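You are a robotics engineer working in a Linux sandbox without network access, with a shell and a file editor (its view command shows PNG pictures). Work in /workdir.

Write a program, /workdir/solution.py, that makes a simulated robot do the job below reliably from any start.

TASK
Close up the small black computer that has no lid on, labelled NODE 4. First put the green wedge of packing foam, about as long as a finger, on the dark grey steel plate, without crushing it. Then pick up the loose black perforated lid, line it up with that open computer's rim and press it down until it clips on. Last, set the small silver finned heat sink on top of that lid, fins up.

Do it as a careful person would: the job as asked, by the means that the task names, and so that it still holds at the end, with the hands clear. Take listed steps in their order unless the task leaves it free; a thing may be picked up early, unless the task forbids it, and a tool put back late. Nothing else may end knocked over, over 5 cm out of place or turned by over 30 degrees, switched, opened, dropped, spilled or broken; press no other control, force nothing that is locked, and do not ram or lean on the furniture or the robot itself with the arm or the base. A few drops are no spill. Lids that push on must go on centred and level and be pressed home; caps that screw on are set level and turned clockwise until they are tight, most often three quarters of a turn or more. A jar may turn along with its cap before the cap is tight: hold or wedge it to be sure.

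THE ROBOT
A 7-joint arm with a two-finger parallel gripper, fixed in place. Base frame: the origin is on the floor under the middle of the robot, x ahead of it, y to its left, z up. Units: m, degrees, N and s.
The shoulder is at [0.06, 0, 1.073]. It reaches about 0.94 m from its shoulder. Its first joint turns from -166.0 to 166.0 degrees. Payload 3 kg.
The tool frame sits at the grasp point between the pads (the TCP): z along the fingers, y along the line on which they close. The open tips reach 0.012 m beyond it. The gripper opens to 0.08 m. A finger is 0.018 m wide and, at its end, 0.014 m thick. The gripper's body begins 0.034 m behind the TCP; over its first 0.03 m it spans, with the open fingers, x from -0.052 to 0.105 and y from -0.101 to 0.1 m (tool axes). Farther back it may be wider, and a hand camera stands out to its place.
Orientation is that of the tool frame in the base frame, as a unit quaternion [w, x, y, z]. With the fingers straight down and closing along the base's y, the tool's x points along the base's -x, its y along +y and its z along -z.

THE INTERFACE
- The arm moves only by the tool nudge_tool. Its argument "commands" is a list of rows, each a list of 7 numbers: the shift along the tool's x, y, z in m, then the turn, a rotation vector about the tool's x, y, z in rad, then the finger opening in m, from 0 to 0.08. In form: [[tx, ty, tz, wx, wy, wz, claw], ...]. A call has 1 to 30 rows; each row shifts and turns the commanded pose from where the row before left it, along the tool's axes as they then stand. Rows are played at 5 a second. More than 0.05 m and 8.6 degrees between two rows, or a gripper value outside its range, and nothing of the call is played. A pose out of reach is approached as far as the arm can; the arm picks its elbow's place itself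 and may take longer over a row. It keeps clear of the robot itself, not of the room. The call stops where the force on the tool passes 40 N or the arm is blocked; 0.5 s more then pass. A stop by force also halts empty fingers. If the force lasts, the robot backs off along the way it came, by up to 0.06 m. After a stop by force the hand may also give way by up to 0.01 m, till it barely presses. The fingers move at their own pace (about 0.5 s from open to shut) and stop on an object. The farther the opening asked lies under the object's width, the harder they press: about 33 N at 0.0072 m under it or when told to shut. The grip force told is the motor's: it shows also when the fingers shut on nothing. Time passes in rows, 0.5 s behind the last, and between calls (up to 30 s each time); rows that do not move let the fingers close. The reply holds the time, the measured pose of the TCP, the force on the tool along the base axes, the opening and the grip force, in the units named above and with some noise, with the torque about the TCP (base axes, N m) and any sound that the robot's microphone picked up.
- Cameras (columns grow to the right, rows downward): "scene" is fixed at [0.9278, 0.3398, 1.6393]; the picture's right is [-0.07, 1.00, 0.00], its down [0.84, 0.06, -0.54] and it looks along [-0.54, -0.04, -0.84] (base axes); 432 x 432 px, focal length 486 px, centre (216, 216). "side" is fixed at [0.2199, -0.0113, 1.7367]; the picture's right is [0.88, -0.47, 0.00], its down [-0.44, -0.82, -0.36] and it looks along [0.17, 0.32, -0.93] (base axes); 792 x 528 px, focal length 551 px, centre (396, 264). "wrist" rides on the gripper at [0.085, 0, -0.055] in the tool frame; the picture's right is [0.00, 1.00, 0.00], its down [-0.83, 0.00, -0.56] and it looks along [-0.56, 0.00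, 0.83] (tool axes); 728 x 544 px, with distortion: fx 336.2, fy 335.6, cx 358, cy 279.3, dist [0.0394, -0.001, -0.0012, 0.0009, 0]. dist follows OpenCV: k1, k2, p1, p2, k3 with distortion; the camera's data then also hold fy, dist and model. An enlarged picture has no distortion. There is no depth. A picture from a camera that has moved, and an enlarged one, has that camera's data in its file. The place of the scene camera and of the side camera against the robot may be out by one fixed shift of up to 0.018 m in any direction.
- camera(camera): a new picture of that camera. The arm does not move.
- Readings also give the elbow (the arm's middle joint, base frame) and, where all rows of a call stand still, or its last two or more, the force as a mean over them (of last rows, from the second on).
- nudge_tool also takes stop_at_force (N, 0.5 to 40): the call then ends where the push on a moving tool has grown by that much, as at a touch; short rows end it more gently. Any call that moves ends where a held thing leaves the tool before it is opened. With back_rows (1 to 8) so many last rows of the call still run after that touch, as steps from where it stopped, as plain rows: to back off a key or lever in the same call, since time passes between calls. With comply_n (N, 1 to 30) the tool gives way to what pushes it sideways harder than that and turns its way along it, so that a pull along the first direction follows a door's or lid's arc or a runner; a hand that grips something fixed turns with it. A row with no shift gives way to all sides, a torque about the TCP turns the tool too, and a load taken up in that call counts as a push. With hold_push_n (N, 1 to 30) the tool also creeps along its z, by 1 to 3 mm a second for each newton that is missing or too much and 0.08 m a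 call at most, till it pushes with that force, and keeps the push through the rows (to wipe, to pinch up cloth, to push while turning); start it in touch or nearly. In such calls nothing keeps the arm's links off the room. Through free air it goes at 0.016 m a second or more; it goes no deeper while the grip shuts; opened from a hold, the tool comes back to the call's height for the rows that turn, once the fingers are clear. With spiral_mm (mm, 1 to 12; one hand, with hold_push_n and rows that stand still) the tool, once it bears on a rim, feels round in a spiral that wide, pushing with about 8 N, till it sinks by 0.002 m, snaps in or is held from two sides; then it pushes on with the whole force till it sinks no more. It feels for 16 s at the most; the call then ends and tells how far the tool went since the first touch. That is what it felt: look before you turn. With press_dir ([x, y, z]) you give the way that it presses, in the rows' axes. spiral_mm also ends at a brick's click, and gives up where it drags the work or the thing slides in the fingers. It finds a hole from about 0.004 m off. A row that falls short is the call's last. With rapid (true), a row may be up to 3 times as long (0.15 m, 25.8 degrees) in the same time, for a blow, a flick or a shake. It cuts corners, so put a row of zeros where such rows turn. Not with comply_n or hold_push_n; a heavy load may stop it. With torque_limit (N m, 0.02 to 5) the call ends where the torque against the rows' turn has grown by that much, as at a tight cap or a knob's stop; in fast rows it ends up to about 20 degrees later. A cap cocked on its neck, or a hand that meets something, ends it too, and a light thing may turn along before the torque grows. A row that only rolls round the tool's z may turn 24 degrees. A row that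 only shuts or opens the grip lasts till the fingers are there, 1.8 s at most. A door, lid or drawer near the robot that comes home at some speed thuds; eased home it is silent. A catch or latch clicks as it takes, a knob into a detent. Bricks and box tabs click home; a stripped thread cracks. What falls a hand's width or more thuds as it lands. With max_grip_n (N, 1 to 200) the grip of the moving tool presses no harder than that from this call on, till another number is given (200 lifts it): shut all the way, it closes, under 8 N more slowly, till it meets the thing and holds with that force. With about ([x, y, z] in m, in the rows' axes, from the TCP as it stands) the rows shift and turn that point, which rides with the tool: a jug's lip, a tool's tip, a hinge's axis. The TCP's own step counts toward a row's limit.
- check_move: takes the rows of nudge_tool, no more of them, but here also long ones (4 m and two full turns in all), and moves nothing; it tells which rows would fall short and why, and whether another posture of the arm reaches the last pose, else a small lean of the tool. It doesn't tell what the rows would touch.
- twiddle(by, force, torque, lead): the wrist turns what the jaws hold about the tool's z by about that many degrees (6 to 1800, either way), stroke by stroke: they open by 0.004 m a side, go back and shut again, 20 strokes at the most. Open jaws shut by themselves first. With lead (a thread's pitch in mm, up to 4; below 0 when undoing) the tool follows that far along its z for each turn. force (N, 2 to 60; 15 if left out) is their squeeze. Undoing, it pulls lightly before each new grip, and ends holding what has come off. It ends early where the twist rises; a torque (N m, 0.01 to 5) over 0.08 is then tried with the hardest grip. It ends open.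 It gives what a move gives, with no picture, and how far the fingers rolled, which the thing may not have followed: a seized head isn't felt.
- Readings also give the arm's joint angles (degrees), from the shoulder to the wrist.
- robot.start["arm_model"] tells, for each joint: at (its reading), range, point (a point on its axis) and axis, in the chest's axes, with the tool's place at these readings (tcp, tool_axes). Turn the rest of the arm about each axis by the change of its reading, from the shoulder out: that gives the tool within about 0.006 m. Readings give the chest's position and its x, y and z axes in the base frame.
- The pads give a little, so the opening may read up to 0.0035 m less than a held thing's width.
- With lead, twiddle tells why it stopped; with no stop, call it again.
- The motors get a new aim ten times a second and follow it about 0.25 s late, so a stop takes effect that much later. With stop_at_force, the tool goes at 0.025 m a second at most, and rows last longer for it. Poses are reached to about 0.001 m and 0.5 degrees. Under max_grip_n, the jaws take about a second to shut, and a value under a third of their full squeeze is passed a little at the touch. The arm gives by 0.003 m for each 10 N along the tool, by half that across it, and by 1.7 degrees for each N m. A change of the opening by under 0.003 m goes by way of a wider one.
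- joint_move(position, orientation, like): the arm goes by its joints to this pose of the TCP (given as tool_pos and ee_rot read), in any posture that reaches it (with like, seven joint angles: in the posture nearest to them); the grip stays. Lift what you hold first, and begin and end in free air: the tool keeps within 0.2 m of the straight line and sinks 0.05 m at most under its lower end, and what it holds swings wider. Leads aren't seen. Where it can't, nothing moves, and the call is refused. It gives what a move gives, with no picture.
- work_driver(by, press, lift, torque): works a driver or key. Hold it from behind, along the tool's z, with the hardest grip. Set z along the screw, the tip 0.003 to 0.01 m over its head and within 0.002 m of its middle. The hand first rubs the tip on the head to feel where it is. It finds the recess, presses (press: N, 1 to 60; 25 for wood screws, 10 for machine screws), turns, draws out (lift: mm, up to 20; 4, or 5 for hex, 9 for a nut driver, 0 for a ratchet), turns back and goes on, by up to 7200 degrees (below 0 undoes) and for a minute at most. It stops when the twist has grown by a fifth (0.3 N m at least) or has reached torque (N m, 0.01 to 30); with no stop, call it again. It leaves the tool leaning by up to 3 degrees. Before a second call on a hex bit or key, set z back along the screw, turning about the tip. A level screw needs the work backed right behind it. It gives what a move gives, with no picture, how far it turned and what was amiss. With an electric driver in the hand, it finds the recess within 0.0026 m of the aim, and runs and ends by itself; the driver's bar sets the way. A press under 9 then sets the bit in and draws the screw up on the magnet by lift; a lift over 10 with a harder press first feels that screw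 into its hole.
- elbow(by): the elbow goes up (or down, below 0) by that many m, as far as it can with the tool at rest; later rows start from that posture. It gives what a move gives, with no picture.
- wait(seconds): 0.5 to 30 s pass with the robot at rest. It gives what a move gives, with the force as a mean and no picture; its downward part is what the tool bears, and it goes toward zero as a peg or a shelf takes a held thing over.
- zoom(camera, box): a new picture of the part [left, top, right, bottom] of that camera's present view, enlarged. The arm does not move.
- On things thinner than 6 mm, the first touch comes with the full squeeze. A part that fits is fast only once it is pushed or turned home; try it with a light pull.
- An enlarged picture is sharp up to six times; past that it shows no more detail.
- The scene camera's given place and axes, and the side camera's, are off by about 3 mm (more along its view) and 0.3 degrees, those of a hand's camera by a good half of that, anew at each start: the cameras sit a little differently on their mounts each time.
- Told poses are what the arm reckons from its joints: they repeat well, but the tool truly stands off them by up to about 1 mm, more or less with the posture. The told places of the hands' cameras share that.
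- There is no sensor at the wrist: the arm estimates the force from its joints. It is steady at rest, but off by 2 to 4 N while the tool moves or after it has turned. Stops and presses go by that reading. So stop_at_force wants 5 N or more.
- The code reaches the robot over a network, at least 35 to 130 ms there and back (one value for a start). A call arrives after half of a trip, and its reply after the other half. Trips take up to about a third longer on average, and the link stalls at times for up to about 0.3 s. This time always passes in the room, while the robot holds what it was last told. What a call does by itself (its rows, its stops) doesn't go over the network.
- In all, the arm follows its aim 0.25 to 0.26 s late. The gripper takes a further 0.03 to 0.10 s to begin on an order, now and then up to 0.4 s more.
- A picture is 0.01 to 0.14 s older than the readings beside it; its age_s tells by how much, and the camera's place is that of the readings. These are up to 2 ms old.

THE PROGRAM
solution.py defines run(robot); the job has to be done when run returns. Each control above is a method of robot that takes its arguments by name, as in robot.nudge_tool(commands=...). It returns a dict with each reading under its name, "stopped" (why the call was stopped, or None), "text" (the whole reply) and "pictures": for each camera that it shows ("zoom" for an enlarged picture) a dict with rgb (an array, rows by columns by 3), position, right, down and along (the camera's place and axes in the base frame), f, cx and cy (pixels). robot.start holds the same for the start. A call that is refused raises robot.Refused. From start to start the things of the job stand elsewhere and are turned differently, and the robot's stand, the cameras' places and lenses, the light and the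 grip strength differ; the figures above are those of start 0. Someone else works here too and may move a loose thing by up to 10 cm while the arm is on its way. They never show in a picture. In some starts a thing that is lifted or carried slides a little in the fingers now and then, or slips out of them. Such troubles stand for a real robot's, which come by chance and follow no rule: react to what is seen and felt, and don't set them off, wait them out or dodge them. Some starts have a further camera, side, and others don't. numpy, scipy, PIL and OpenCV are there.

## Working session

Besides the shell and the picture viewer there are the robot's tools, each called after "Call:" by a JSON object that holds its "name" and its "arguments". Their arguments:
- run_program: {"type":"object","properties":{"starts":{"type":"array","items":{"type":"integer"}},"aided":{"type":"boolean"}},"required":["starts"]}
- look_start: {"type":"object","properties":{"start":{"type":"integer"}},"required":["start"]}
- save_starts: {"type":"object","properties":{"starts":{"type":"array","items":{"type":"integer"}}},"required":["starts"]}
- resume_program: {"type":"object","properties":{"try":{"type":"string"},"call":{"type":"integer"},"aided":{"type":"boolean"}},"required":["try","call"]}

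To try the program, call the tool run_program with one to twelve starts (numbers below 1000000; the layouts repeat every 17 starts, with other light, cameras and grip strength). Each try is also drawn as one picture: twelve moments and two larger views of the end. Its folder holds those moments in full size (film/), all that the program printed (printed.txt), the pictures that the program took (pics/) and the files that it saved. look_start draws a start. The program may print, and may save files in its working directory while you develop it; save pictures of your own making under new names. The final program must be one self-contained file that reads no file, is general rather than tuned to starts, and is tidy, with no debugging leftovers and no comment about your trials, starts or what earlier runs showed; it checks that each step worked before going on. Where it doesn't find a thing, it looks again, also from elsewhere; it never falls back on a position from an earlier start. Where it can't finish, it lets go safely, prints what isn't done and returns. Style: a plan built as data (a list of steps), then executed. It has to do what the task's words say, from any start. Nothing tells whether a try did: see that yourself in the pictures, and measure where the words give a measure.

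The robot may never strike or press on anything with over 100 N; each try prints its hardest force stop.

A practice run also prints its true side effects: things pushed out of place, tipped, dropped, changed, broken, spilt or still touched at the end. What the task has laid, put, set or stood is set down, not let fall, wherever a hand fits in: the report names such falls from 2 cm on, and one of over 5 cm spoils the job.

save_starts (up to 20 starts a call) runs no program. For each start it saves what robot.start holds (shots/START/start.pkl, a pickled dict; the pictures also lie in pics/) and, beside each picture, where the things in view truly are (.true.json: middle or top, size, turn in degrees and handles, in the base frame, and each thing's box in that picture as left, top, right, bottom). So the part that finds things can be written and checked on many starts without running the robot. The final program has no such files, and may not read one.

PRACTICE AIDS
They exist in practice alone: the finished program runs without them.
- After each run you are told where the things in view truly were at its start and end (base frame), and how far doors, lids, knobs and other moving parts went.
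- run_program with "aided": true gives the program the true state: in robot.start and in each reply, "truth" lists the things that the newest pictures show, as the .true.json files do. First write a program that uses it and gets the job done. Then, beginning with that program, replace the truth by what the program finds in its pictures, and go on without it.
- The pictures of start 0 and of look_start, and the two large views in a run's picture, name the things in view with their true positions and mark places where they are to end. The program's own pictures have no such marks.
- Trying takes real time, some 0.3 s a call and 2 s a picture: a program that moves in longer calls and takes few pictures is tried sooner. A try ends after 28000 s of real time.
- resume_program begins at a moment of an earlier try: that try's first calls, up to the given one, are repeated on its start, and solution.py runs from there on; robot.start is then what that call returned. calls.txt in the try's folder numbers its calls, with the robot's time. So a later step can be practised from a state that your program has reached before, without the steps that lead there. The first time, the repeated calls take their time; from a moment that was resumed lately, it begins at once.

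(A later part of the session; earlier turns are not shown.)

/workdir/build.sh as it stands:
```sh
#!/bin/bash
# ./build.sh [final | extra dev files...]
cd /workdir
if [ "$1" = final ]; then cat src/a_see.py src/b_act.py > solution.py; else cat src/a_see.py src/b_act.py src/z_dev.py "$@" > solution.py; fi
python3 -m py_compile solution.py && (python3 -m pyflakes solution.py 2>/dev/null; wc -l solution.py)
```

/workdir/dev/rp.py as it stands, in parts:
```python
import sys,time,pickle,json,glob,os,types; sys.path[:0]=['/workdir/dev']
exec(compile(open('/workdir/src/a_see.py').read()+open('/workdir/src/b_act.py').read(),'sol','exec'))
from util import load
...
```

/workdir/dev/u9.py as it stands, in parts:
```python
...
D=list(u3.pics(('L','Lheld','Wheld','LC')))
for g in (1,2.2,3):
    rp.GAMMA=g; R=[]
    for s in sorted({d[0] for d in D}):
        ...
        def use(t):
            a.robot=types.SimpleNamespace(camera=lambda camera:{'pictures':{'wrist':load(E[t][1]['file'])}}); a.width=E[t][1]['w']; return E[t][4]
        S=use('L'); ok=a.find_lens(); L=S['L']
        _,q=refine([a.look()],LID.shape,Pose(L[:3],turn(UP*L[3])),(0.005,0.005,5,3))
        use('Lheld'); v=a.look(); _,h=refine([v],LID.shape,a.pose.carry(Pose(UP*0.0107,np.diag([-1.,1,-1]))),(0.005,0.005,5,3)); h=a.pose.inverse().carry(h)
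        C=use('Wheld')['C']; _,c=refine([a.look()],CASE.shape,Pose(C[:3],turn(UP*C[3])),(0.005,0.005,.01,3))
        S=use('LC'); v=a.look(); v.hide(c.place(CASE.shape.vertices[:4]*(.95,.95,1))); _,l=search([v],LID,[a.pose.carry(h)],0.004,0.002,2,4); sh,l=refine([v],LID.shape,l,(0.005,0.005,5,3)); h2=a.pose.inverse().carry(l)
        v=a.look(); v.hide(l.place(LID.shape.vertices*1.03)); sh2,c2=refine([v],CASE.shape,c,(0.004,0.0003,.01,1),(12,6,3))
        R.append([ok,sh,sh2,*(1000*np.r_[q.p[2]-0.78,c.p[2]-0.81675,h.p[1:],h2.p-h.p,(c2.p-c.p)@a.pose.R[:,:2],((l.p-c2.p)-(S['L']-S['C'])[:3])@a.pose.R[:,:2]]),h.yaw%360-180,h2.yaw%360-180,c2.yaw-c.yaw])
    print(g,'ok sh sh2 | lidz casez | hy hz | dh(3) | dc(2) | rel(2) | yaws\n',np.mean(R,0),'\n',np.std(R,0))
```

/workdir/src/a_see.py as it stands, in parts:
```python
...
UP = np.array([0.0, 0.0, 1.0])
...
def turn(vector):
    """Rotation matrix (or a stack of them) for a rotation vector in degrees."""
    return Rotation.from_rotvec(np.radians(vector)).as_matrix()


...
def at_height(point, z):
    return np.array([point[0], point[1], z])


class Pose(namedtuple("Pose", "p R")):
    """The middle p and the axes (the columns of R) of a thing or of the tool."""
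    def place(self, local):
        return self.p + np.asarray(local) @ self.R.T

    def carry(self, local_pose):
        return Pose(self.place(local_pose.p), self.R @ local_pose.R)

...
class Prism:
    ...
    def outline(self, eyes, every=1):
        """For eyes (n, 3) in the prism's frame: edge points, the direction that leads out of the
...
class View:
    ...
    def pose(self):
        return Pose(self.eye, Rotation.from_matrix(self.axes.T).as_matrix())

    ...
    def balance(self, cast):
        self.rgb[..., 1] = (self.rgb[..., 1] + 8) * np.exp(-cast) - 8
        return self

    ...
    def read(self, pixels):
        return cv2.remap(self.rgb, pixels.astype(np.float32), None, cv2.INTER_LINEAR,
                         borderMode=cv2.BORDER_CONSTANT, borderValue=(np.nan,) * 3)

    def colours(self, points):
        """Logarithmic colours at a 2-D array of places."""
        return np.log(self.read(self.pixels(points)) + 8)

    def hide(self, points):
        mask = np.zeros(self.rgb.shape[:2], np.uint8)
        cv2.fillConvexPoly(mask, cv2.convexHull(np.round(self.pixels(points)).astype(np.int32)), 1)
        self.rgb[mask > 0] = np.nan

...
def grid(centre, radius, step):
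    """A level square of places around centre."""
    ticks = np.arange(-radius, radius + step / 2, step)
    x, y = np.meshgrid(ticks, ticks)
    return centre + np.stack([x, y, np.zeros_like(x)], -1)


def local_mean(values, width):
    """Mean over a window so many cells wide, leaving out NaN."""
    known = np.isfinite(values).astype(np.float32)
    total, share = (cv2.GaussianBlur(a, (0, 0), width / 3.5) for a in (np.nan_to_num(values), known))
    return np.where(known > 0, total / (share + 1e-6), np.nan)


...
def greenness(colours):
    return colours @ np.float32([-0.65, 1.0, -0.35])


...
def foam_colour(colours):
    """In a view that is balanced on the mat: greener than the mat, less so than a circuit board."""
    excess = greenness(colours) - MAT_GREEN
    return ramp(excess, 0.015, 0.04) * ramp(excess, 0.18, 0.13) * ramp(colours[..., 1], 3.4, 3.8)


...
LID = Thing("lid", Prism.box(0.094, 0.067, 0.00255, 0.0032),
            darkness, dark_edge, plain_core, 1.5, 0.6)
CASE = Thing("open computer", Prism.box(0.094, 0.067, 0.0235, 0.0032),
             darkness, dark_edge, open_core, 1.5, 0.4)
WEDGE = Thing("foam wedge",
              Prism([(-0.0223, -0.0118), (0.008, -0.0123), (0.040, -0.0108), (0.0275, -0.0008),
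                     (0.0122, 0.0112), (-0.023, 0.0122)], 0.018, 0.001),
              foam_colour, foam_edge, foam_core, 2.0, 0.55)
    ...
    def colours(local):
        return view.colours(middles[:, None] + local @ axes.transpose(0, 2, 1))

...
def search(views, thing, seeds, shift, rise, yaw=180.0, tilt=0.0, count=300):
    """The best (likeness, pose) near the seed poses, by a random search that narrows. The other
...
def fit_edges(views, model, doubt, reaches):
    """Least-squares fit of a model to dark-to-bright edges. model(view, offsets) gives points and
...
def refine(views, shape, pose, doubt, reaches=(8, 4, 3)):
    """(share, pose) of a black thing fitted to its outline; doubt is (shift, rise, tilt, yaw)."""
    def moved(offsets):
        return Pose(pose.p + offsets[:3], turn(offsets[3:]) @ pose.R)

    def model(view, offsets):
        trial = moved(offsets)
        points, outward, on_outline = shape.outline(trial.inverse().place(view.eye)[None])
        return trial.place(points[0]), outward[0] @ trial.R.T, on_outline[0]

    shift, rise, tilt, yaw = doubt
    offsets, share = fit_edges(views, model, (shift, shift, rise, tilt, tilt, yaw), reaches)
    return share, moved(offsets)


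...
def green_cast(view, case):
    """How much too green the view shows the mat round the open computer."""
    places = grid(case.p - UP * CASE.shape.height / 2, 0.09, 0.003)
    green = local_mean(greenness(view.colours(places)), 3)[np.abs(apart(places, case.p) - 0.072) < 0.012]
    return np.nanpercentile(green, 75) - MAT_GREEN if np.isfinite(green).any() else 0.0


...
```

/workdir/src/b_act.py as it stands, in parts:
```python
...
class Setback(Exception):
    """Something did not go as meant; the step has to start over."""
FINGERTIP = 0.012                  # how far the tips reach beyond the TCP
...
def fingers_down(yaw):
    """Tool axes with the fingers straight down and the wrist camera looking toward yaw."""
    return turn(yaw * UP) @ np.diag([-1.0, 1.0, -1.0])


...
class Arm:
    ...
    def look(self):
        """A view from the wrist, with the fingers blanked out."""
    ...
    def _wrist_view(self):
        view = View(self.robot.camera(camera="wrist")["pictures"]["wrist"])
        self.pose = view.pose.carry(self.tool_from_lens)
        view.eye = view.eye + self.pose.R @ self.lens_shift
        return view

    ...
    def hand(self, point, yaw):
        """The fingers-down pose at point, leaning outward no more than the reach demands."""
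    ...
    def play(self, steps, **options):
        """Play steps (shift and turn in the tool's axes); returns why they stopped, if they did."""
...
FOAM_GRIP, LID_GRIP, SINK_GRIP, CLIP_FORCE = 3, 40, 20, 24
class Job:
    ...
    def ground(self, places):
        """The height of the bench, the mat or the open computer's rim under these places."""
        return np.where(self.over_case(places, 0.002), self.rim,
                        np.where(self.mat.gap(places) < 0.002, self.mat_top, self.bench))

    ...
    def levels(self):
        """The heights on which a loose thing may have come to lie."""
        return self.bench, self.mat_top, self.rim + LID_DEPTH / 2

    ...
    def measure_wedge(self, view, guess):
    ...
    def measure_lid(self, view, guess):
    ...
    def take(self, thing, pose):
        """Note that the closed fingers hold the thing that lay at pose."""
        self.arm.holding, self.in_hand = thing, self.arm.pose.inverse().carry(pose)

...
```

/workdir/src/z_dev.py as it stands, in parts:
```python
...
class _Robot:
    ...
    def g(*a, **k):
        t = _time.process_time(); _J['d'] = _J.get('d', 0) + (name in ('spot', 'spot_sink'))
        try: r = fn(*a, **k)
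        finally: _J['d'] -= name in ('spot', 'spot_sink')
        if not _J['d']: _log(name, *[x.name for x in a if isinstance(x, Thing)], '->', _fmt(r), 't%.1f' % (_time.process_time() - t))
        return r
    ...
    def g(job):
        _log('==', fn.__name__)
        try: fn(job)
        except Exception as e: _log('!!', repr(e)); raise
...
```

```bash
cd /workdir && python3 - <<'EOF'
s=open('src/a_see.py').read()
s=s.replace('''    """(share, pose) of a black thing fitted to its outline; doubt is (shift, rise, tilt, yaw)."""
    def moved(offsets):
        return Pose(pose.p + offsets[:3], turn(offsets[3:]) @ pose.R)
''','''    """(share, pose) of a black thing fitted to its outline. doubt tells how far it may be shifted
    along and turned about its own axes."""
    def moved(offsets):
        return pose.carry(Pose(offsets[:3], turn(offsets[3:])))
''').replace('''    shift, rise, tilt, yaw = doubt
    offsets, share = fit_edges(views, model, (shift, shift, rise, tilt, tilt, yaw), reaches)''','''    offsets, share = fit_edges(views, model, doubt, reaches)''')
open('src/a_see.py','w').write(s)
s=open('dev/u9.py').read()
s=s.replace("(0.005,0.005,5,3)","(.005,.005,.005,5,5,3)").replace("(0.005,0.005,.01,3)","(.005,.005,.005,.01,.01,3)").replace("(0.004,0.0003,.01,1)","(.004,.004,.0003,.01,.01,1)")
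a=s.index("S=use('LC')"); b=s.index("h2=a.pose")
s=s[:a]+"""S=use('LC'); v=a.look(); v.hide(c.place([(x,y,0.01175) for x in(-.044,0) for y in(-.031,.031)])); l0=a.pose.carry(h).carry(Pose(np.array([g[0],0,g[1]]),turn((0,g[2],0))))
        sh,l=max((refine([v],LID.shape,l0.carry(Pose(np.array([dx,0,0]),turn((0,dp,0)))),(.005,.0001,.003,.3,8,.1),(24,12,6,3)) for dx,dp in SEEDS),key=lambda e:e[0]); """+s[b:]
s=s.replace("for g in (1,2.2,3):\n    rp.GAMMA=g;","SEEDS=[(0,0)]\nfor g in ((0,0,0),(.005,0,0),(-.005,0,0),(0,.002,6),(.003,-.002,-8),(.01,0,0),(0,0,15)):\n   ").replace("print(g,'ok sh sh2 | lidz casez | hy hz | dh(3) | dc(2) | rel(2) | yaws\\n',","print(g,'\\n',")
open('dev/u9.py','w').write(s)
EOF
time python3 dev/u9.py
```

```text
(0, 0, 0) 
 [ 1.    0.94  0.88  1.83  0.18  0.01 10.54 -0.03  0.    0.05 -0.14  0.1  -0.27  0.15  0.05  0.06 -0.08] 
 [0.   0.01 0.02 0.4  0.46 0.04 0.15 0.04 0.01 0.03 0.35 0.22 0.45 0.44 0.18 0.17 0.14]
(0.005, 0, 0) 
 [ 1.    0.94  0.88  1.83  0.18  0.01 10.54 -0.04  0.    0.05 -0.14  0.1  -0.27  0.15  0.05  0.06 -0.08] 
 [0.   0.01 0.02 0.4  0.46 0.04 0.15 0.04 0.01 0.03 0.35 0.22 0.45 0.44 0.18 0.17 0.14]
(-0.005, 0, 0) 
 [ 1.    0.94  0.88  1.83  0.18  0.01 10.54 -0.03  0.    0.04 -0.14  0.1  -0.26  0.15  0.05  0.06 -0.08] 
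 [0.   0.01 0.02 0.4  0.46 0.04 0.15 0.04 0.01 0.03 0.35 0.22 0.45 0.44 0.18 0.17 0.14]
(0, 0.002, 6) 
 [ 1.    0.94  0.88  1.83  0.18  0.01 10.54 -0.03  0.    0.04 -0.14  0.1  -0.26  0.15  0.05  0.06 -0.08] 
 [0.   0.01 0.02 0.4  0.46 0.04 0.15 0.04 0.01 0.03 0.35 0.22 0.45 0.44 0.18 0.17 0.14]
(0.003, -0.002, -8) 
 [ 1.    0.94  0.88  1.83  0.18  0.01 10.54 -0.04  0.    0.05 -0.14  0.1  -0.27  0.15  0.05  0.05 -0.08] 
 [0.   0.01 0.02 0.4  0.46 0.04 0.15 0.04 0.01 0.03 0.35 0.22 0.45 0.44 0.18 0.17 0.14]
(0.01, 0, 0) 
 [ 1.    0.76  0.8   1.83  0.18  0.01 10.54 -5.15  0.    1.08 -0.15  0.1  -5.38  0.15  0.05  0.05 -0.08] 
 [0.   0.19 0.08 0.4  0.46 0.04 0.15 5.6  0.04 1.13 0.36 0.22 5.65 0.46 0.18 0.18 0.14]
(0, 0, 15) 
 [ 1.    0.44  0.82  1.83  0.18  0.01 10.54  1.23  0.01  0.48 -0.14  0.1   1.    0.16  0.05  0.03 -0.08] 
 [0.   0.1  0.03 0.4  0.46 0.04 0.15 6.1  0.03 4.42 0.36 0.21 6.22 0.42 0.18 0.18 0.14]
real	0m21.527s
user	0m21.211s
sys	0m0.500s
```

```bash
cd /workdir && cat > dev/ed.py <<'EOF'
class F:
    def __init__(s,f): s.f='/workdir/src/'+f; s.s=open(s.f).read()
    def r(s,a,b):
        assert s.s.count(a)==1,(s.s.count(a),a); s.s=s.s.replace(a,b); return s
    def between(s,a,b,new):
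        assert s.s.count(a)==1,(s.s.count(a),a); i=s.s.index(a); j=s.s.index(b,i+1); s.s=s.s[:i]+new+s.s[j:]; return s
    def save(s): open(s.f,'w').write(s.s)
EOF
cd dev && python3 - <<'EOF'
from ed import F
f=F('b_act.py')
f.r("        self.lens_shift = np.zeros(3)\n","        self.lens_shift, self.cast = np.zeros(3), 0.0\n")
f.r("        view = self._wrist_view()\n        for side","        view = self._wrist_view().balance(self.cast)\n        for side")
f.r('''        return self.play([(*s.p, *Rotation.from_matrix(s.R).as_rotvec()) for s in steps], **options)''',
'''        rows = [(*step.p, *Rotation.from_matrix(step.R).as_rotvec()) for step in steps]
        return self.play(rows + [np.zeros(6)], **options)''')
f.r("for aside in (-4, 4):","for aside in (-9, 9):")
f.r("np.arange(0.15, 0.55, 0.008)","np.arange(0.15, 0.45, 0.004)")
f.between("    def measure_wedge(","    def measure_lid(",'''    def measure_wedge(self, view, guess):
        seeds = []
        for level in self.levels():
            places = grid(at_height(guess.p, level + 0.007), 0.15, 0.004)
            foam = local_mean(foam_colour(view.colours(places)), 6) > 0.6
            seeds += list(places[foam & (self.ground(places) > level - 0.03)])
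        if not seeds:
            return None
        score, pose = max((search([view], WEDGE, [Pose(seed, turn((roll, 0, 0))) for seed in seeds],
                                  0.005, 0.004, tilt=8, count=400) for roll in (0, 90, 180, 270)),
                          key=lambda entry: entry[0])
        return pose if score > WEDGE.enough else None

''')
f.r("share, pose = refine([view], LID.shape, pose, (0.005, 0.005, 5, 3))","share, pose = refine([view], LID.shape, pose, LOOSE, (14, 8, 4, 3))")
f.between("            beyond = grid(","            if ahead > behind",'''            self.arm.cast += green_cast(view, case)
            beyond = grid(np.array([CASE.shape.length / 2 + 0.03, 0, -CASE.shape.height / 2]), 0.012, 0.004)
            ahead, behind = ((greenness(view.colours(case.place(beyond * (end, 1, 1)))) > 0.02).sum()
                             for end in (1, -1))
''')
f.r("case, (0.005, 0.005, 0.01, 3))","case, LEVEL)")
f.between("        view = self.arm.look()\n        view.hide(self.case.place","        if share < 0.5:\n            raise Setback(\"the lid cannot",'''        view = self.arm.look()
        view.hide(self.case.place(np.minimum(CASE.shape.vertices[:4] * (0.93, 0.93, 1), (0, 1, 1))))
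        share, lid = 0, None
        for pitch in (0, 12, -12, 24, -24):
            for slide in (0, 0.009, -0.009, 0.018, -0.018):
                if share < 0.85:
                    seed = self.in_hand.carry(Pose(np.array([slide, 0, 0]), turn((0, pitch, 0))))
                    fit = refine([view], LID.shape, self.arm.pose.carry(seed), PINCHED, (24, 12, 6, 3))
                    share, lid = max((share, lid), fit, key=lambda entry: entry[0])
''')
f.r("self.case, (0.004, 0.0003, 0.01, 1), (12, 6, 3))","self.case, STANDING, (12, 6, 3))")
f.r("LID.shape.height / 2),\n                             (0.004, 0.0003, 0.01, 2))","LID.shape.height / 2), STANDING)")
f.r("CASE.shape.height + LID.shape.height)","CASE.shape.height + LID.shape.height, 0.0032)")
f.r("FOAM_GRIP, LID_GRIP, SINK_GRIP, CLIP_FORCE = 3, 40, 20, 24\n",'''FOAM_GRIP, LID_GRIP, SINK_GRIP, CLIP_FORCE = 3, 40, 20, 24
# How far a thing may be off, along and about its own axes, when its outline is fitted.
LOOSE = (0.005, 0.005, 0.005, 5, 5, 3)
LEVEL = (0.005, 0.005, 0.005, 0.01, 0.01, 3)
STANDING = (0.004, 0.004, 0.0003, 0.01, 0.01, 1)
PINCHED = (0.005, 0.0003, 0.003, 0.5, 8, 0.5)
''')
f.r('''        if lid.R[:, 0] @ hand.R[:, 0] > 0:
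            lid = Pose(lid.p, lid.R @ turn(180 * UP))
        self.take(LID, lid)
''','''        self.take(LID, arm.pose.carry(Pose((FINGERTIP - LID.shape.height / 2) * UP, fingers_down(0).T)))
''')
f.save()
f=F('z_dev.py'); f.r("lens=a.lens_shift.tolist(),","lens=a.lens_shift.tolist(), cast=float(a.cast),").save()
EOF
../build.sh
```

```text
1216 solution.py
```

Call:
{"name": "run_program", "arguments": {"starts": [0], "aided": true}}

```text
start 0: the program ran to its end; ended at 192 s after 143 calls; force stops 0; side effects: none; picture: runs/012_start0/film.png
truly, at the start (base frame, m): foam wedge middle [0.696, 0.34, 0.835], turned -91.0 degrees; steel plate middle [0.358, 0.086, 0.782], turned 50.0 degrees; studded computer middle [0.71, 0.333, 0.817], turned 87.0 degrees; heat sink middle [0.399, 0.565, 0.785], turned -3.0 degrees; black computer lid middle [0.43, 0.3, 0.782], turned -90.0 degrees
truly, at the end (base frame, m): foam wedge middle [0.366, 0.092, 0.794], turned -71.0 degrees; steel plate middle [0.358, 0.086, 0.782], turned 50.0 degrees; studded computer middle [0.71, 0.333, 0.817], turned 88.0 degrees; heat sink middle [0.71, 0.334, 0.838], turned -2.0 degrees; black computer lid middle [0.71, 0.333, 0.831], turned -93.0 degrees; router power plug middle [0.673, 0.41, 0.813], turned -92.0 degrees; adapter lead plug middle [0.751, 0.297, 0.813], turned 88.0 degrees; mini router middle [0.711, 0.427, 0.817], turned -92.0 degrees
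truly, parts that move: router reset button slides from 0 (shut) to 1 (open) mm: -0 at the start, -0 to -0 on the way, -0 at the end; node 3 power button slides from 0 (shut) to 1 (open) mm: -0 at the start, -0 to -0 on the way, -0 at the end; node 2 cooling fan turns from 0 (shut) to 360 (open) degrees: -0 at the start, -0 to -0 on the way, -0 at the end; node 4 power button slides from 0 (shut) to 1 (open) mm: -0 at the start, -0 to -0 on the way, -0 at the end
Setback while trying to put the foam wedge on the steel plate: the foam wedge slipped out of the fingers
Setback while trying to put the foam wedge on the steel plate: the foam wedge slipped out of the fingers
Setback while trying to put the foam wedge on the steel plate: the foam wedge slipped out of the fingers
Setback while trying to set the heat sink on the lid, fins up: the heat sink slipped out of the fingers
Done: the wedge is on the plate, the lid is clipped on and the heat sink stands on it.
clock 189.3 calls 141 bench 0.7788 lens [ 1.0579 -0.3018 -2.3662]
```

```bash
cd /workdir && grep -v -e '^search foam' -e "camera {'camera': 'wrist'}$" runs/012_start0/log.txt | sed -e 's/ q \[[^]]*\]//' -e "s/nudge //" | cut -c1-190 | sed -n '14,200p'
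```

```text
refine -> [0.7304, Pose([0.7105 0.3315 0.8152] yaw 87.4 tilt 0.0)] t0.0
== pick_wedge
  #13 14.0 2  [0.7109, 0.3319, 0.9122] F [1.6, -0.2, 2.9] w 0.08 0.2   
  #15 16.4 6  [0.6896, 0.3454, 0.8654] F [2.5, -0.3, 5.0] w 0.08 0.2   
  #17 18.2 2  [0.6943, 0.3314, 0.875] F [2.5, -1.7, 6.6] w 0.08 0.1   
  #19 19.8 2  [0.6944, 0.3328, 0.875] F [2.4, -1.5, 6.0] w 0.08 0.1   
  #20 20.8 2  [0.6941, 0.331, 0.8761] F [2.5, -1.6, 5.4] w 0.08 0.1   
  #21 21.8 2  [0.6942, 0.3322, 0.8749] F [1.7, -0.6, 5.7] w 0.08 0.1   
  #22 22.7 1  [0.6942, 0.3321, 0.875] F [1.6, -0.6, 5.6] w 0.0421 0.0   
  #23 25.1 9 {'stop_at_force': 6} [0.6953, 0.3311, 0.8439] F [1.8, 1.7, -1.7] w 0.0421 0.1   
  #24 27.6 1 {'max_grip_n': 3} [0.6951, 0.331, 0.8438] F [2.0, 1.7, -2.6] w 0.0203 1.6    W=[0.697, 0.34, 0.835, -92.0, 12.0]
  #25 28.4 4  [0.6952, 0.3312, 0.8441] F [2.6, 0.6, -0.8] w 0.0215 6.7 l; the commanded pose is now the measured one   W=[0.697, 0.34, 0.837, -91.0, 10.0]
!! Setback('the foam wedge slipped out of the fingers')
  #26 29.5 1  [0.6951, 0.3311, 0.8437] F [2.0, 1.5, -1.2] w 0.08 0.0    W=[0.697, 0.34, 0.835, -92.0, 12.0]
  #27 30.9 4  [0.6948, 0.331, 0.8935] F [0.6, 0.5, -1.6] w 0.08 0.0   
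== pick_wedge
  #28 31.9 2  [0.6947, 0.3316, 0.9121] F [-0.1, 0.6, -3.2] w 0.08 0.1   
  #30 34.5 6  [0.6717, 0.3803, 0.8574] F [0.6, 1.0, -1.7] w 0.08 0.0   
  #32 36.8 5  [0.6917, 0.3476, 0.8746] F [2.5, 1.8, -0.7] w 0.08 0.0   
  #34 38.6 3  [0.6941, 0.3324, 0.8752] F [1.3, 2.2, -0.2] w 0.08 0.0   
  #36 40.4 2  [0.6951, 0.3326, 0.875] F [0.4, 2.1, -0.2] w 0.08 0.1   
  #37 43.4 1  [0.6951, 0.3325, 0.8751] F [0.7, 1.0, 0.3] w 0.0413 0.0   
  #38 45.7 9 {'stop_at_force': 6} [0.6941, 0.332, 0.844] F [-0.3, 0.5, -0.9] w 0.0413 0.0   
  #39 47.7 1 {'max_grip_n': 3} [0.6942, 0.3321, 0.844] F [-0.3, 0.2, -0.8] w 0.023 1.6    W=[0.696, 0.34, 0.835, -92.0, 13.0]
  #40 49.1 4  [0.6947, 0.3316, 0.875] F [-0.3, 0.0, -2.2] w 0.0211 1.1    W=[0.697, 0.339, 0.866, -92.0, 13.0]
== lay_wedge
  #42 camera {'camera': 'scene'}
spot steel plate -> [[0.9856, Pose([0.3589 0.0825 0.7813] yaw 140.4 tilt 0.0)], [0.9852, Pose([0.3585 0.0824 0.7813] yaw 140.4 tilt 0.0)], [0.4623, Pose([0.8341 0.0286 0.7813] yaw -51.2 tilt
  #43 53.7 16  [0.3584, 0.0831, 0.8893] F [1.1, 1.5, -1.5] w 0.0211 2.1    W=[0.359, 0.09, 0.878, -73.0, 13.0]
  #44 camera {'camera': 'wrist'} W=[0.359, 0.09, 0.879, -73.0, 13.0]
search steel plate -> [0.7000, Pose([0.3619 0.0811 0.7813] yaw 140.9 tilt 0.0)] t0.1
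  #45 camera {'camera': 'wrist'} W=[0.359, 0.091, 0.878, -73.0, 13.0]
  #46 55.7 5  [0.3625, 0.0819, 0.82] F [0.4, 0.4, 0.2] w 0.0211 1.6    W=[0.363, 0.09, 0.81, -73.0, 13.0]
  #47 57.9 6 {'stop_at_force': 6} [0.3615, 0.0807, 0.8057] F [-0.6, 0.3, 0.5] w 0.0207 0.5 l; the commanded pose is now the measured one   W=[0.362, 0.089, 0.794, -73.0, 0.0]
!! Setback('the foam wedge slipped out of the fingers')
  #48 59.1 1  [0.3615, 0.0807, 0.8057] F [-0.8, 0.0, 0.0] w 0.08 0.0   
  #49 60.5 4  [0.3612, 0.0807, 0.8559] F [-0.2, 0.8, -0.9] w 0.08 0.1   
== pick_wedge
  #50 64.3 16  [0.6947, 0.332, 0.912] F [-0.7, -0.2, -2.5] w 0.08 0.0   
  #52 67.8 14  [0.6947, 0.3318, 0.9121] F [-1.3, 1.2, -5.3] w 0.08 0.1   
  #54 camera {'camera': 'scene'}
spot foam wedge -> [[1.0000, Pose([0.358  0.0713 0.7878] yaw 139.1 tilt 0.0)], [0.8405, Pose([0.3499 0.0844 0.7878] yaw -47.3 tilt 0.0)], [0.5398, Pose([0.8066 0.1623 0.7878] yaw 149.8 tilt 
  #55 72.8 17  [0.3593, 0.0703, 0.8895] F [0.4, -1.4, -0.8] w 0.08 0.0   
  #57 74.5 3  [0.3603, 0.0798, 0.8339] F [1.0, -0.2, -1.3] w 0.08 0.1   
  #59 76.1 2  [0.3613, 0.0812, 0.8339] F [1.2, 0.0, -1.8] w 0.08 0.0   
  #60 79.0 1  [0.3613, 0.0812, 0.8339] F [0.9, 0.2, -1.9] w 0.041 0.1   
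  #61 81.7 10 {'stop_at_force': 6} [0.3611, 0.0813, 0.7992] F [-1.6, -0.4, 0.1] w 0.0421 0.1   
  #62 84.6 1 {'max_grip_n': 3} [0.3611, 0.0811, 0.7993] F [-1.6, 0.1, 0.2] w 0.0199 8.7    W=[0.362, 0.088, 0.794, -73.0, 0.0]
  #63 85.4 8  [0.3605, 0.0804, 0.8007] F [-1.4, -1.6, 1.5] w 0.0234 0.1 l; the commanded pose is now the measured one   W=[0.362, 0.088, 0.794, -74.0, 0.0]
!! Setback('the foam wedge slipped out of the fingers')
  #64 86.6 1  [0.3607, 0.0811, 0.7991] F [-1.1, 0.8, 0.3] w 0.0796 0.1    W=[0.362, 0.088, 0.794, -73.0, 0.0]
  #65 88.1 4  [0.3607, 0.0811, 0.8493] F [-2.2, -1.0, -0.1] w 0.0796 0.0   
== pick_wedge
  #66 89.2 3  [0.3607, 0.08, 0.8884] F [-1.9, -0.4, -0.2] w 0.0796 0.0   
  #68 91.1 3  [0.3625, 0.0804, 0.8354] F [-1.9, -1.4, 1.0] w 0.0796 0.0   
  #70 92.6 2  [0.3616, 0.0805, 0.8358] F [-1.4, -1.1, 1.3] w 0.0796 0.1   
  #71 95.6 1  [0.3616, 0.0805, 0.8357] F [-1.3, -1.2, 1.6] w 0.0425 0.1   
  #72 98.1 10 {'stop_at_force': 6} [0.361, 0.0809, 0.8006] F [0.2, 0.9, -0.4] w 0.0425 0.1   
  #73 101.1 1 {'max_grip_n': 3} [0.3609, 0.0809, 0.8006] F [0.2, 1.0, -0.4] w 0.0207 1.2 l; the commanded pose is now the measured one   W=[0.362, 0.088, 0.794, -73.0, 1.0]
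  #74 103.3 8  [0.361, 0.0804, 0.8747] F [0.5, 0.8, -2.6] w 0.0207 1.0    W=[0.362, 0.089, 0.868, -73.0, 1.0]
== lay_wedge
  #76 104.5 2  [0.3623, 0.081, 0.8887] F [-1.6, -0.1, -1.8] w 0.0207 1.3    W=[0.363, 0.089, 0.882, -72.0, 0.0]
  #77 camera {'camera': 'wrist'} W=[0.362, 0.089, 0.882, -72.0, 0.0]
search steel plate -> [0.7000, Pose([0.3629 0.0807 0.7813] yaw 140.7 tilt 0.0)] t0.1
  #78 camera {'camera': 'wrist'} W=[0.363, 0.089, 0.882, -72.0, 0.0]
  #79 106.5 5  [0.3635, 0.0811, 0.821] F [1.3, 1.2, 0.4] w 0.0207 1.4    W=[0.364, 0.089, 0.814, -72.0, 0.0]
  #80 108.5 7 {'stop_at_force': 6} [0.3631, 0.0805, 0.8052] F [-0.9, -0.2, -1.1] w 0.0207 1.3    W=[0.364, 0.088, 0.799, -72.0, 0.0]
  #81 109.5 1  [0.3631, 0.0805, 0.8052] F [-0.9, -0.1, -1.1] w 0.0495 0.1    W=[0.366, 0.092, 0.794, -71.0, 0.0]
  #82 111.4 5  [0.363, 0.08, 0.8749] F [-0.9, -1.0, -1.7] w 0.0495 0.1   
== check_wedge
  #83 112.4 1  [0.363, 0.0801, 0.8748] F [-1.1, -0.7, -1.6] w 0.0796 0.0   
search steel plate -> [0.7966, Pose([0.3597 0.0837 0.7813] yaw 140.8 tilt 0.0)] t0.1
== pick_lid
  #85 camera {'camera': 'scene'}
spot lid -> [[0.9577, Pose([0.4294 0.2969 0.78  ] yaw -89.6 tilt 0.0)], [0.4231, Pose([0.4291 0.0497 0.78  ] yaw 141.5 tilt 0.0)], [0.3241, Pose([-0.0374  0.1874  0.78  ] yaw 7.8 tilt 0.0)],
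  #86 115.2 4  [0.3622, 0.0811, 0.9782] F [-0.6, -2.1, -1.9] w 0.0796 0.1   
  #87 117.0 joint 0 {'position': [0.4662716361115562, 0.1069739299368332, 0.9787620386571978], 'orientation': [0.0, 0.9426206715042221, -0.33386564611072134, 0.0], 'like': [14.74338569506962
  #88 119.4 9  [0.4296, 0.2969, 0.8895] F [-1.0, 0.2, -3.3] w 0.0796 0.1   
spot lid -> [[0.9462, Pose([0.4298 0.2987 0.7793] yaw -90.1 tilt 0.0)]] t0.1
search lid -> [0.9478, Pose([0.4298 0.2987 0.7797] yaw -89.8 tilt 0.3)] t0.2
refine -> [1.0000, Pose([0.43   0.2983 0.782 ] yaw -90.1 tilt 0.6)] t0.0
  #90 121.2 4  [0.4299, 0.2984, 0.8141] F [-1.6, -0.5, -1.9] w 0.0796 0.1   
spot lid -> [[0.9423, Pose([0.4299 0.2994 0.7788] yaw -89.7 tilt 0.0)], [0.3464, Pose([0.2953 0.2497 0.7844] yaw -28.7 tilt 0.0)]] t0.1
search lid -> [0.9476, Pose([0.4297 0.2993 0.7791] yaw -90.3 tilt 0.5)] t0.1
refine -> [1.0000, Pose([0.43   0.299  0.7807] yaw -90.0 tilt 0.1)] t0.0
  #92 122.6 2  [0.4307, 0.2996, 0.8141] F [-1.4, -0.9, -2.5] w 0.0796 0.0   
  #93 124.4 6 {'stop_at_force': 6} [0.4301, 0.2991, 0.7958] F [-1.3, 0.9, 0.5] w 0.0796 0.0   
  #94 126.0 8 {'stop_at_force': 6} [0.4307, 0.2987, 0.791] F [-0.6, 0.0, 0.5] w 0.0796 0.0  the row's line, as far along as the tool got  
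  #95 127.5 1 {'max_grip_n': 40} [0.43, 0.2986, 0.7911] F [-0.8, -1.1, 0.3] w 0.0659 33.0   
  #96 128.8 4  [0.4305, 0.2987, 0.8184] F [0.8, -2.4, -1.5] w 0.0659 33.0    L=[0.43, 0.3, 0.809, -90.0, 0.0]
refine -> [0.9351, Pose([0.4301 0.299  0.8077] yaw 90.0 tilt 0.0)] t0.0
== press_lid_on
  #98 131.8 11  [0.7107, 0.3305, 0.8628] F [2.1, 0.6, -0.2] w 0.0659 33.0    L=[0.71, 0.332, 0.855, -93.0, 0.0]
  #99 camera {'camera': 'wrist'} L=[0.711, 0.332, 0.855, -93.0, 0.0]
refine -> [0.8730, Pose([0.7107 0.3311 0.8531] yaw 87.1 tilt 0.2)] t0.0
refine -> [0.8788, Pose([0.7101 0.3316 0.8151] yaw 87.3 tilt 0.0)] t0.0
  #101 133.0 2  [0.7106, 0.331, 0.8456] F [0.6, -1.8, -0.1] w 0.0659 32.7    L=[0.711, 0.333, 0.838, -93.0, 0.0]
  #102 134.0 2  [0.7097, 0.3312, 0.8456] F [0.6, -1.7, 0.0] w 0.0659 32.8    L=[0.709, 0.333, 0.838, -93.0, 0.0]
  #103 135.0 2  [0.7098, 0.33, 0.8458] F [0.9, -0.9, -0.4] w 0.0659 33.0    L=[0.71, 0.332, 0.838, -93.0, 0.0]
  #104 136.9 10 {'stop_at_force': 6} [0.7097, 0.3305, 0.8402] F [0.1, -0.2, 1.5] w 0.0659 33.0  the row's line, as far along as the tool got   C=[0.71, 0.332, 0.817, 87.0, 0.0] L=[0.71, 0.33
  #105 138.7 6 {'hold_push_n': 24} [0.7111, 0.3311, 0.8386] F [-5.5, -4.0, 24.4] w 0.0659 33.2  snap  C=[0.711, 0.333, 0.816, 88.0, 0.0] L=[0.711, 0.333, 0.83, -93.0, 0.0]
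  #106 140.5 6 {'hold_push_n': 2} [0.7098, 0.331, 0.8388] F [0.1, -0.7, 1.5] w 0.0659 33.0    C=[0.71, 0.333, 0.817, 87.0, 0.0] L=[0.71, 0.333, 0.831, -93.0, 0.0]
  #107 141.5 2  [0.7097, 0.331, 0.8393] F [0.5, -0.3, -0.1] w 0.0659 32.7   
  #108 142.4 1  [0.7101, 0.3301, 0.8397] F [0.2, -1.0, 0.5] w 0.08 0.0    C=[0.71, 0.333, 0.817, 88.0, 0.0]
  #109 143.8 4  [0.7096, 0.3304, 0.8897] F [1.1, 0.1, -2.1] w 0.08 0.1   
== check_lid
refine -> [0.8426, Pose([0.7098 0.3315 0.8167] yaw 87.5 tilt 0.0)] t0.0
== pick_sink
  #111 camera {'camera': 'scene'}
  #112 zoom {'camera': 'scene', 'box': [287, 174, 400, 287]}
spot_sink -> [0.7494, Pose([0.3978 0.5626 0.7843] yaw 88.0 tilt 0.0)] t0.4
  #113 148.4 15  [0.3984, 0.5637, 0.889] F [1.4, -1.2, -0.4] w 0.08 0.1   
spot_sink -> [0.7776, Pose([0.3995 0.5636 0.7843] yaw 87.0 tilt 0.0)] t0.4
  #115 150.2 4  [0.3994, 0.5638, 0.8197] F [0.0, 0.3, 0.1] w 0.08 0.1   
spot_sink -> [0.7413, Pose([0.3995 0.5638 0.7843] yaw 88.0 tilt 0.0)] t0.4
  #117 151.7 2  [0.4003, 0.5644, 0.8201] F [0.9, 0.3, 0.4] w 0.08 0.1   
  #118 152.7 2  [0.3992, 0.5629, 0.8199] F [0.7, 0.8, 0.6] w 0.08 0.1   
  #119 153.7 1  [0.3992, 0.5629, 0.8199] F [0.6, 0.8, 0.4] w 0.048 0.0   
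  #120 156.2 10 {'stop_at_force': 6} [0.3992, 0.564, 0.7931] F [0.4, -0.5, -0.6] w 0.048 0.1   
  #121 157.7 1 {'max_grip_n': 20} [0.3992, 0.564, 0.7931] F [0.2, -0.5, -0.4] w 0.0273 19.5    H=[0.399, 0.565, 0.786, -2.0, 0.0]
  #122 159.0 4  [0.399, 0.5642, 0.8123] F [-0.3, 0.0, -1.3] w 0.0273 20.3    H=[0.398, 0.565, 0.805, -2.0, 0.0]
== set_sink_down
  #123 160.9 11  [0.4898, 0.4497, 0.8358] F [1.8, -2.1, -0.9] w 0.0 6.8 l; the commanded pose is now the measured one   H=[0.414, 0.55, 0.785, -2.0, 0.0]
!! Setback('the heat sink slipped out of the fingers')
  #124 162.1 1  [0.4865, 0.4523, 0.8345] F [-0.8, -0.7, -0.2] w 0.08 0.1   
  #125 163.5 4  [0.4865, 0.4525, 0.8844] F [-2.2, 0.0, -0.5] w 0.08 0.1   
== pick_sink
  #126 165.3 6  [0.3992, 0.5644, 0.8891] F [-0.2, 0.4, -0.1] w 0.08 0.2   
spot_sink -> [0.8457, Pose([0.4148 0.5492 0.7843] yaw 88.0 tilt 0.0)] t0.5
  #128 167.3 4  [0.4148, 0.5491, 0.8196] F [-1.3, -0.5, 0.0] w 0.08 0.0   
spot_sink -> [0.7473, Pose([0.4148 0.5486 0.7843] yaw 88.0 tilt 0.0)] t0.3
  #130 168.7 2  [0.4148, 0.5492, 0.8195] F [-1.0, -0.8, -1.2] w 0.08 0.0   
  #131 170.3 1  [0.4149, 0.5492, 0.8195] F [-1.0, -0.7, -1.1] w 0.0503 0.0   
  #132 172.9 10 {'stop_at_force': 6} [0.4147, 0.5487, 0.7937] F [-0.1, -0.9, -1.3] w 0.0476 0.1   
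  #133 174.7 1 {'max_grip_n': 20} [0.4147, 0.5487, 0.7937] F [0.3, -0.8, -1.2] w 0.0273 19.5    H=[0.414, 0.55, 0.786, -2.0, 0.0]
  #134 176.1 4  [0.4151, 0.548, 0.8135] F [-0.6, -1.1, -0.8] w 0.0273 19.2    H=[0.415, 0.549, 0.806, -2.0, 0.0]
== set_sink_down
  #135 178.7 10  [0.5409, 0.3395, 0.8561] F [-2.1, 1.3, 0.2] w 0.0273 19.3    H=[0.541, 0.341, 0.848, -2.0, 0.0]
  #136 180.7 7  [0.7098, 0.3321, 0.86] F [0.8, 0.3, 0.7] w 0.0273 19.1    H=[0.709, 0.333, 0.852, -2.0, 0.0]
  #137 183.3 12 {'stop_at_force': 6} [0.71, 0.3326, 0.8461] F [-1.0, -0.2, 0.4] w 0.0273 19.5  the row's line, as far along as the tool got   H=[0.71, 0.334, 0.838, -2.0, 0.0]
  #138 184.3 1  [0.71, 0.3323, 0.8457] F [-1.5, 0.3, 1.1] w 0.0484 0.1   
  #139 185.9 5  [0.7095, 0.3318, 0.9064] F [-1.1, 0.7, -0.7] w 0.0484 0.0   
== check_sink
spot_sink -> [0.3737, Pose([0.6028 0.3391 0.7843] yaw 90.0 tilt 0.0)] t0.4
spot_sink -> [0.4675, Pose([0.7332 0.3079 0.8089] yaw 87.0 tilt 0.0)] t0.4
spot_sink -> [0.8279, Pose([0.7099 0.335  0.8346] yaw 88.0 tilt 0.0)] t0.4
== withdraw
  #141 189.3 8  [0.5396, 0.3405, 0.9978] F [-0.1, 0.7, -1.9] w 0.0484 0.1   
  #142 192.3 12  [0.4268, 0.2601, 1.1004] F [-0.4, -1.3, -0.2] w 0.0484 0.0   
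```

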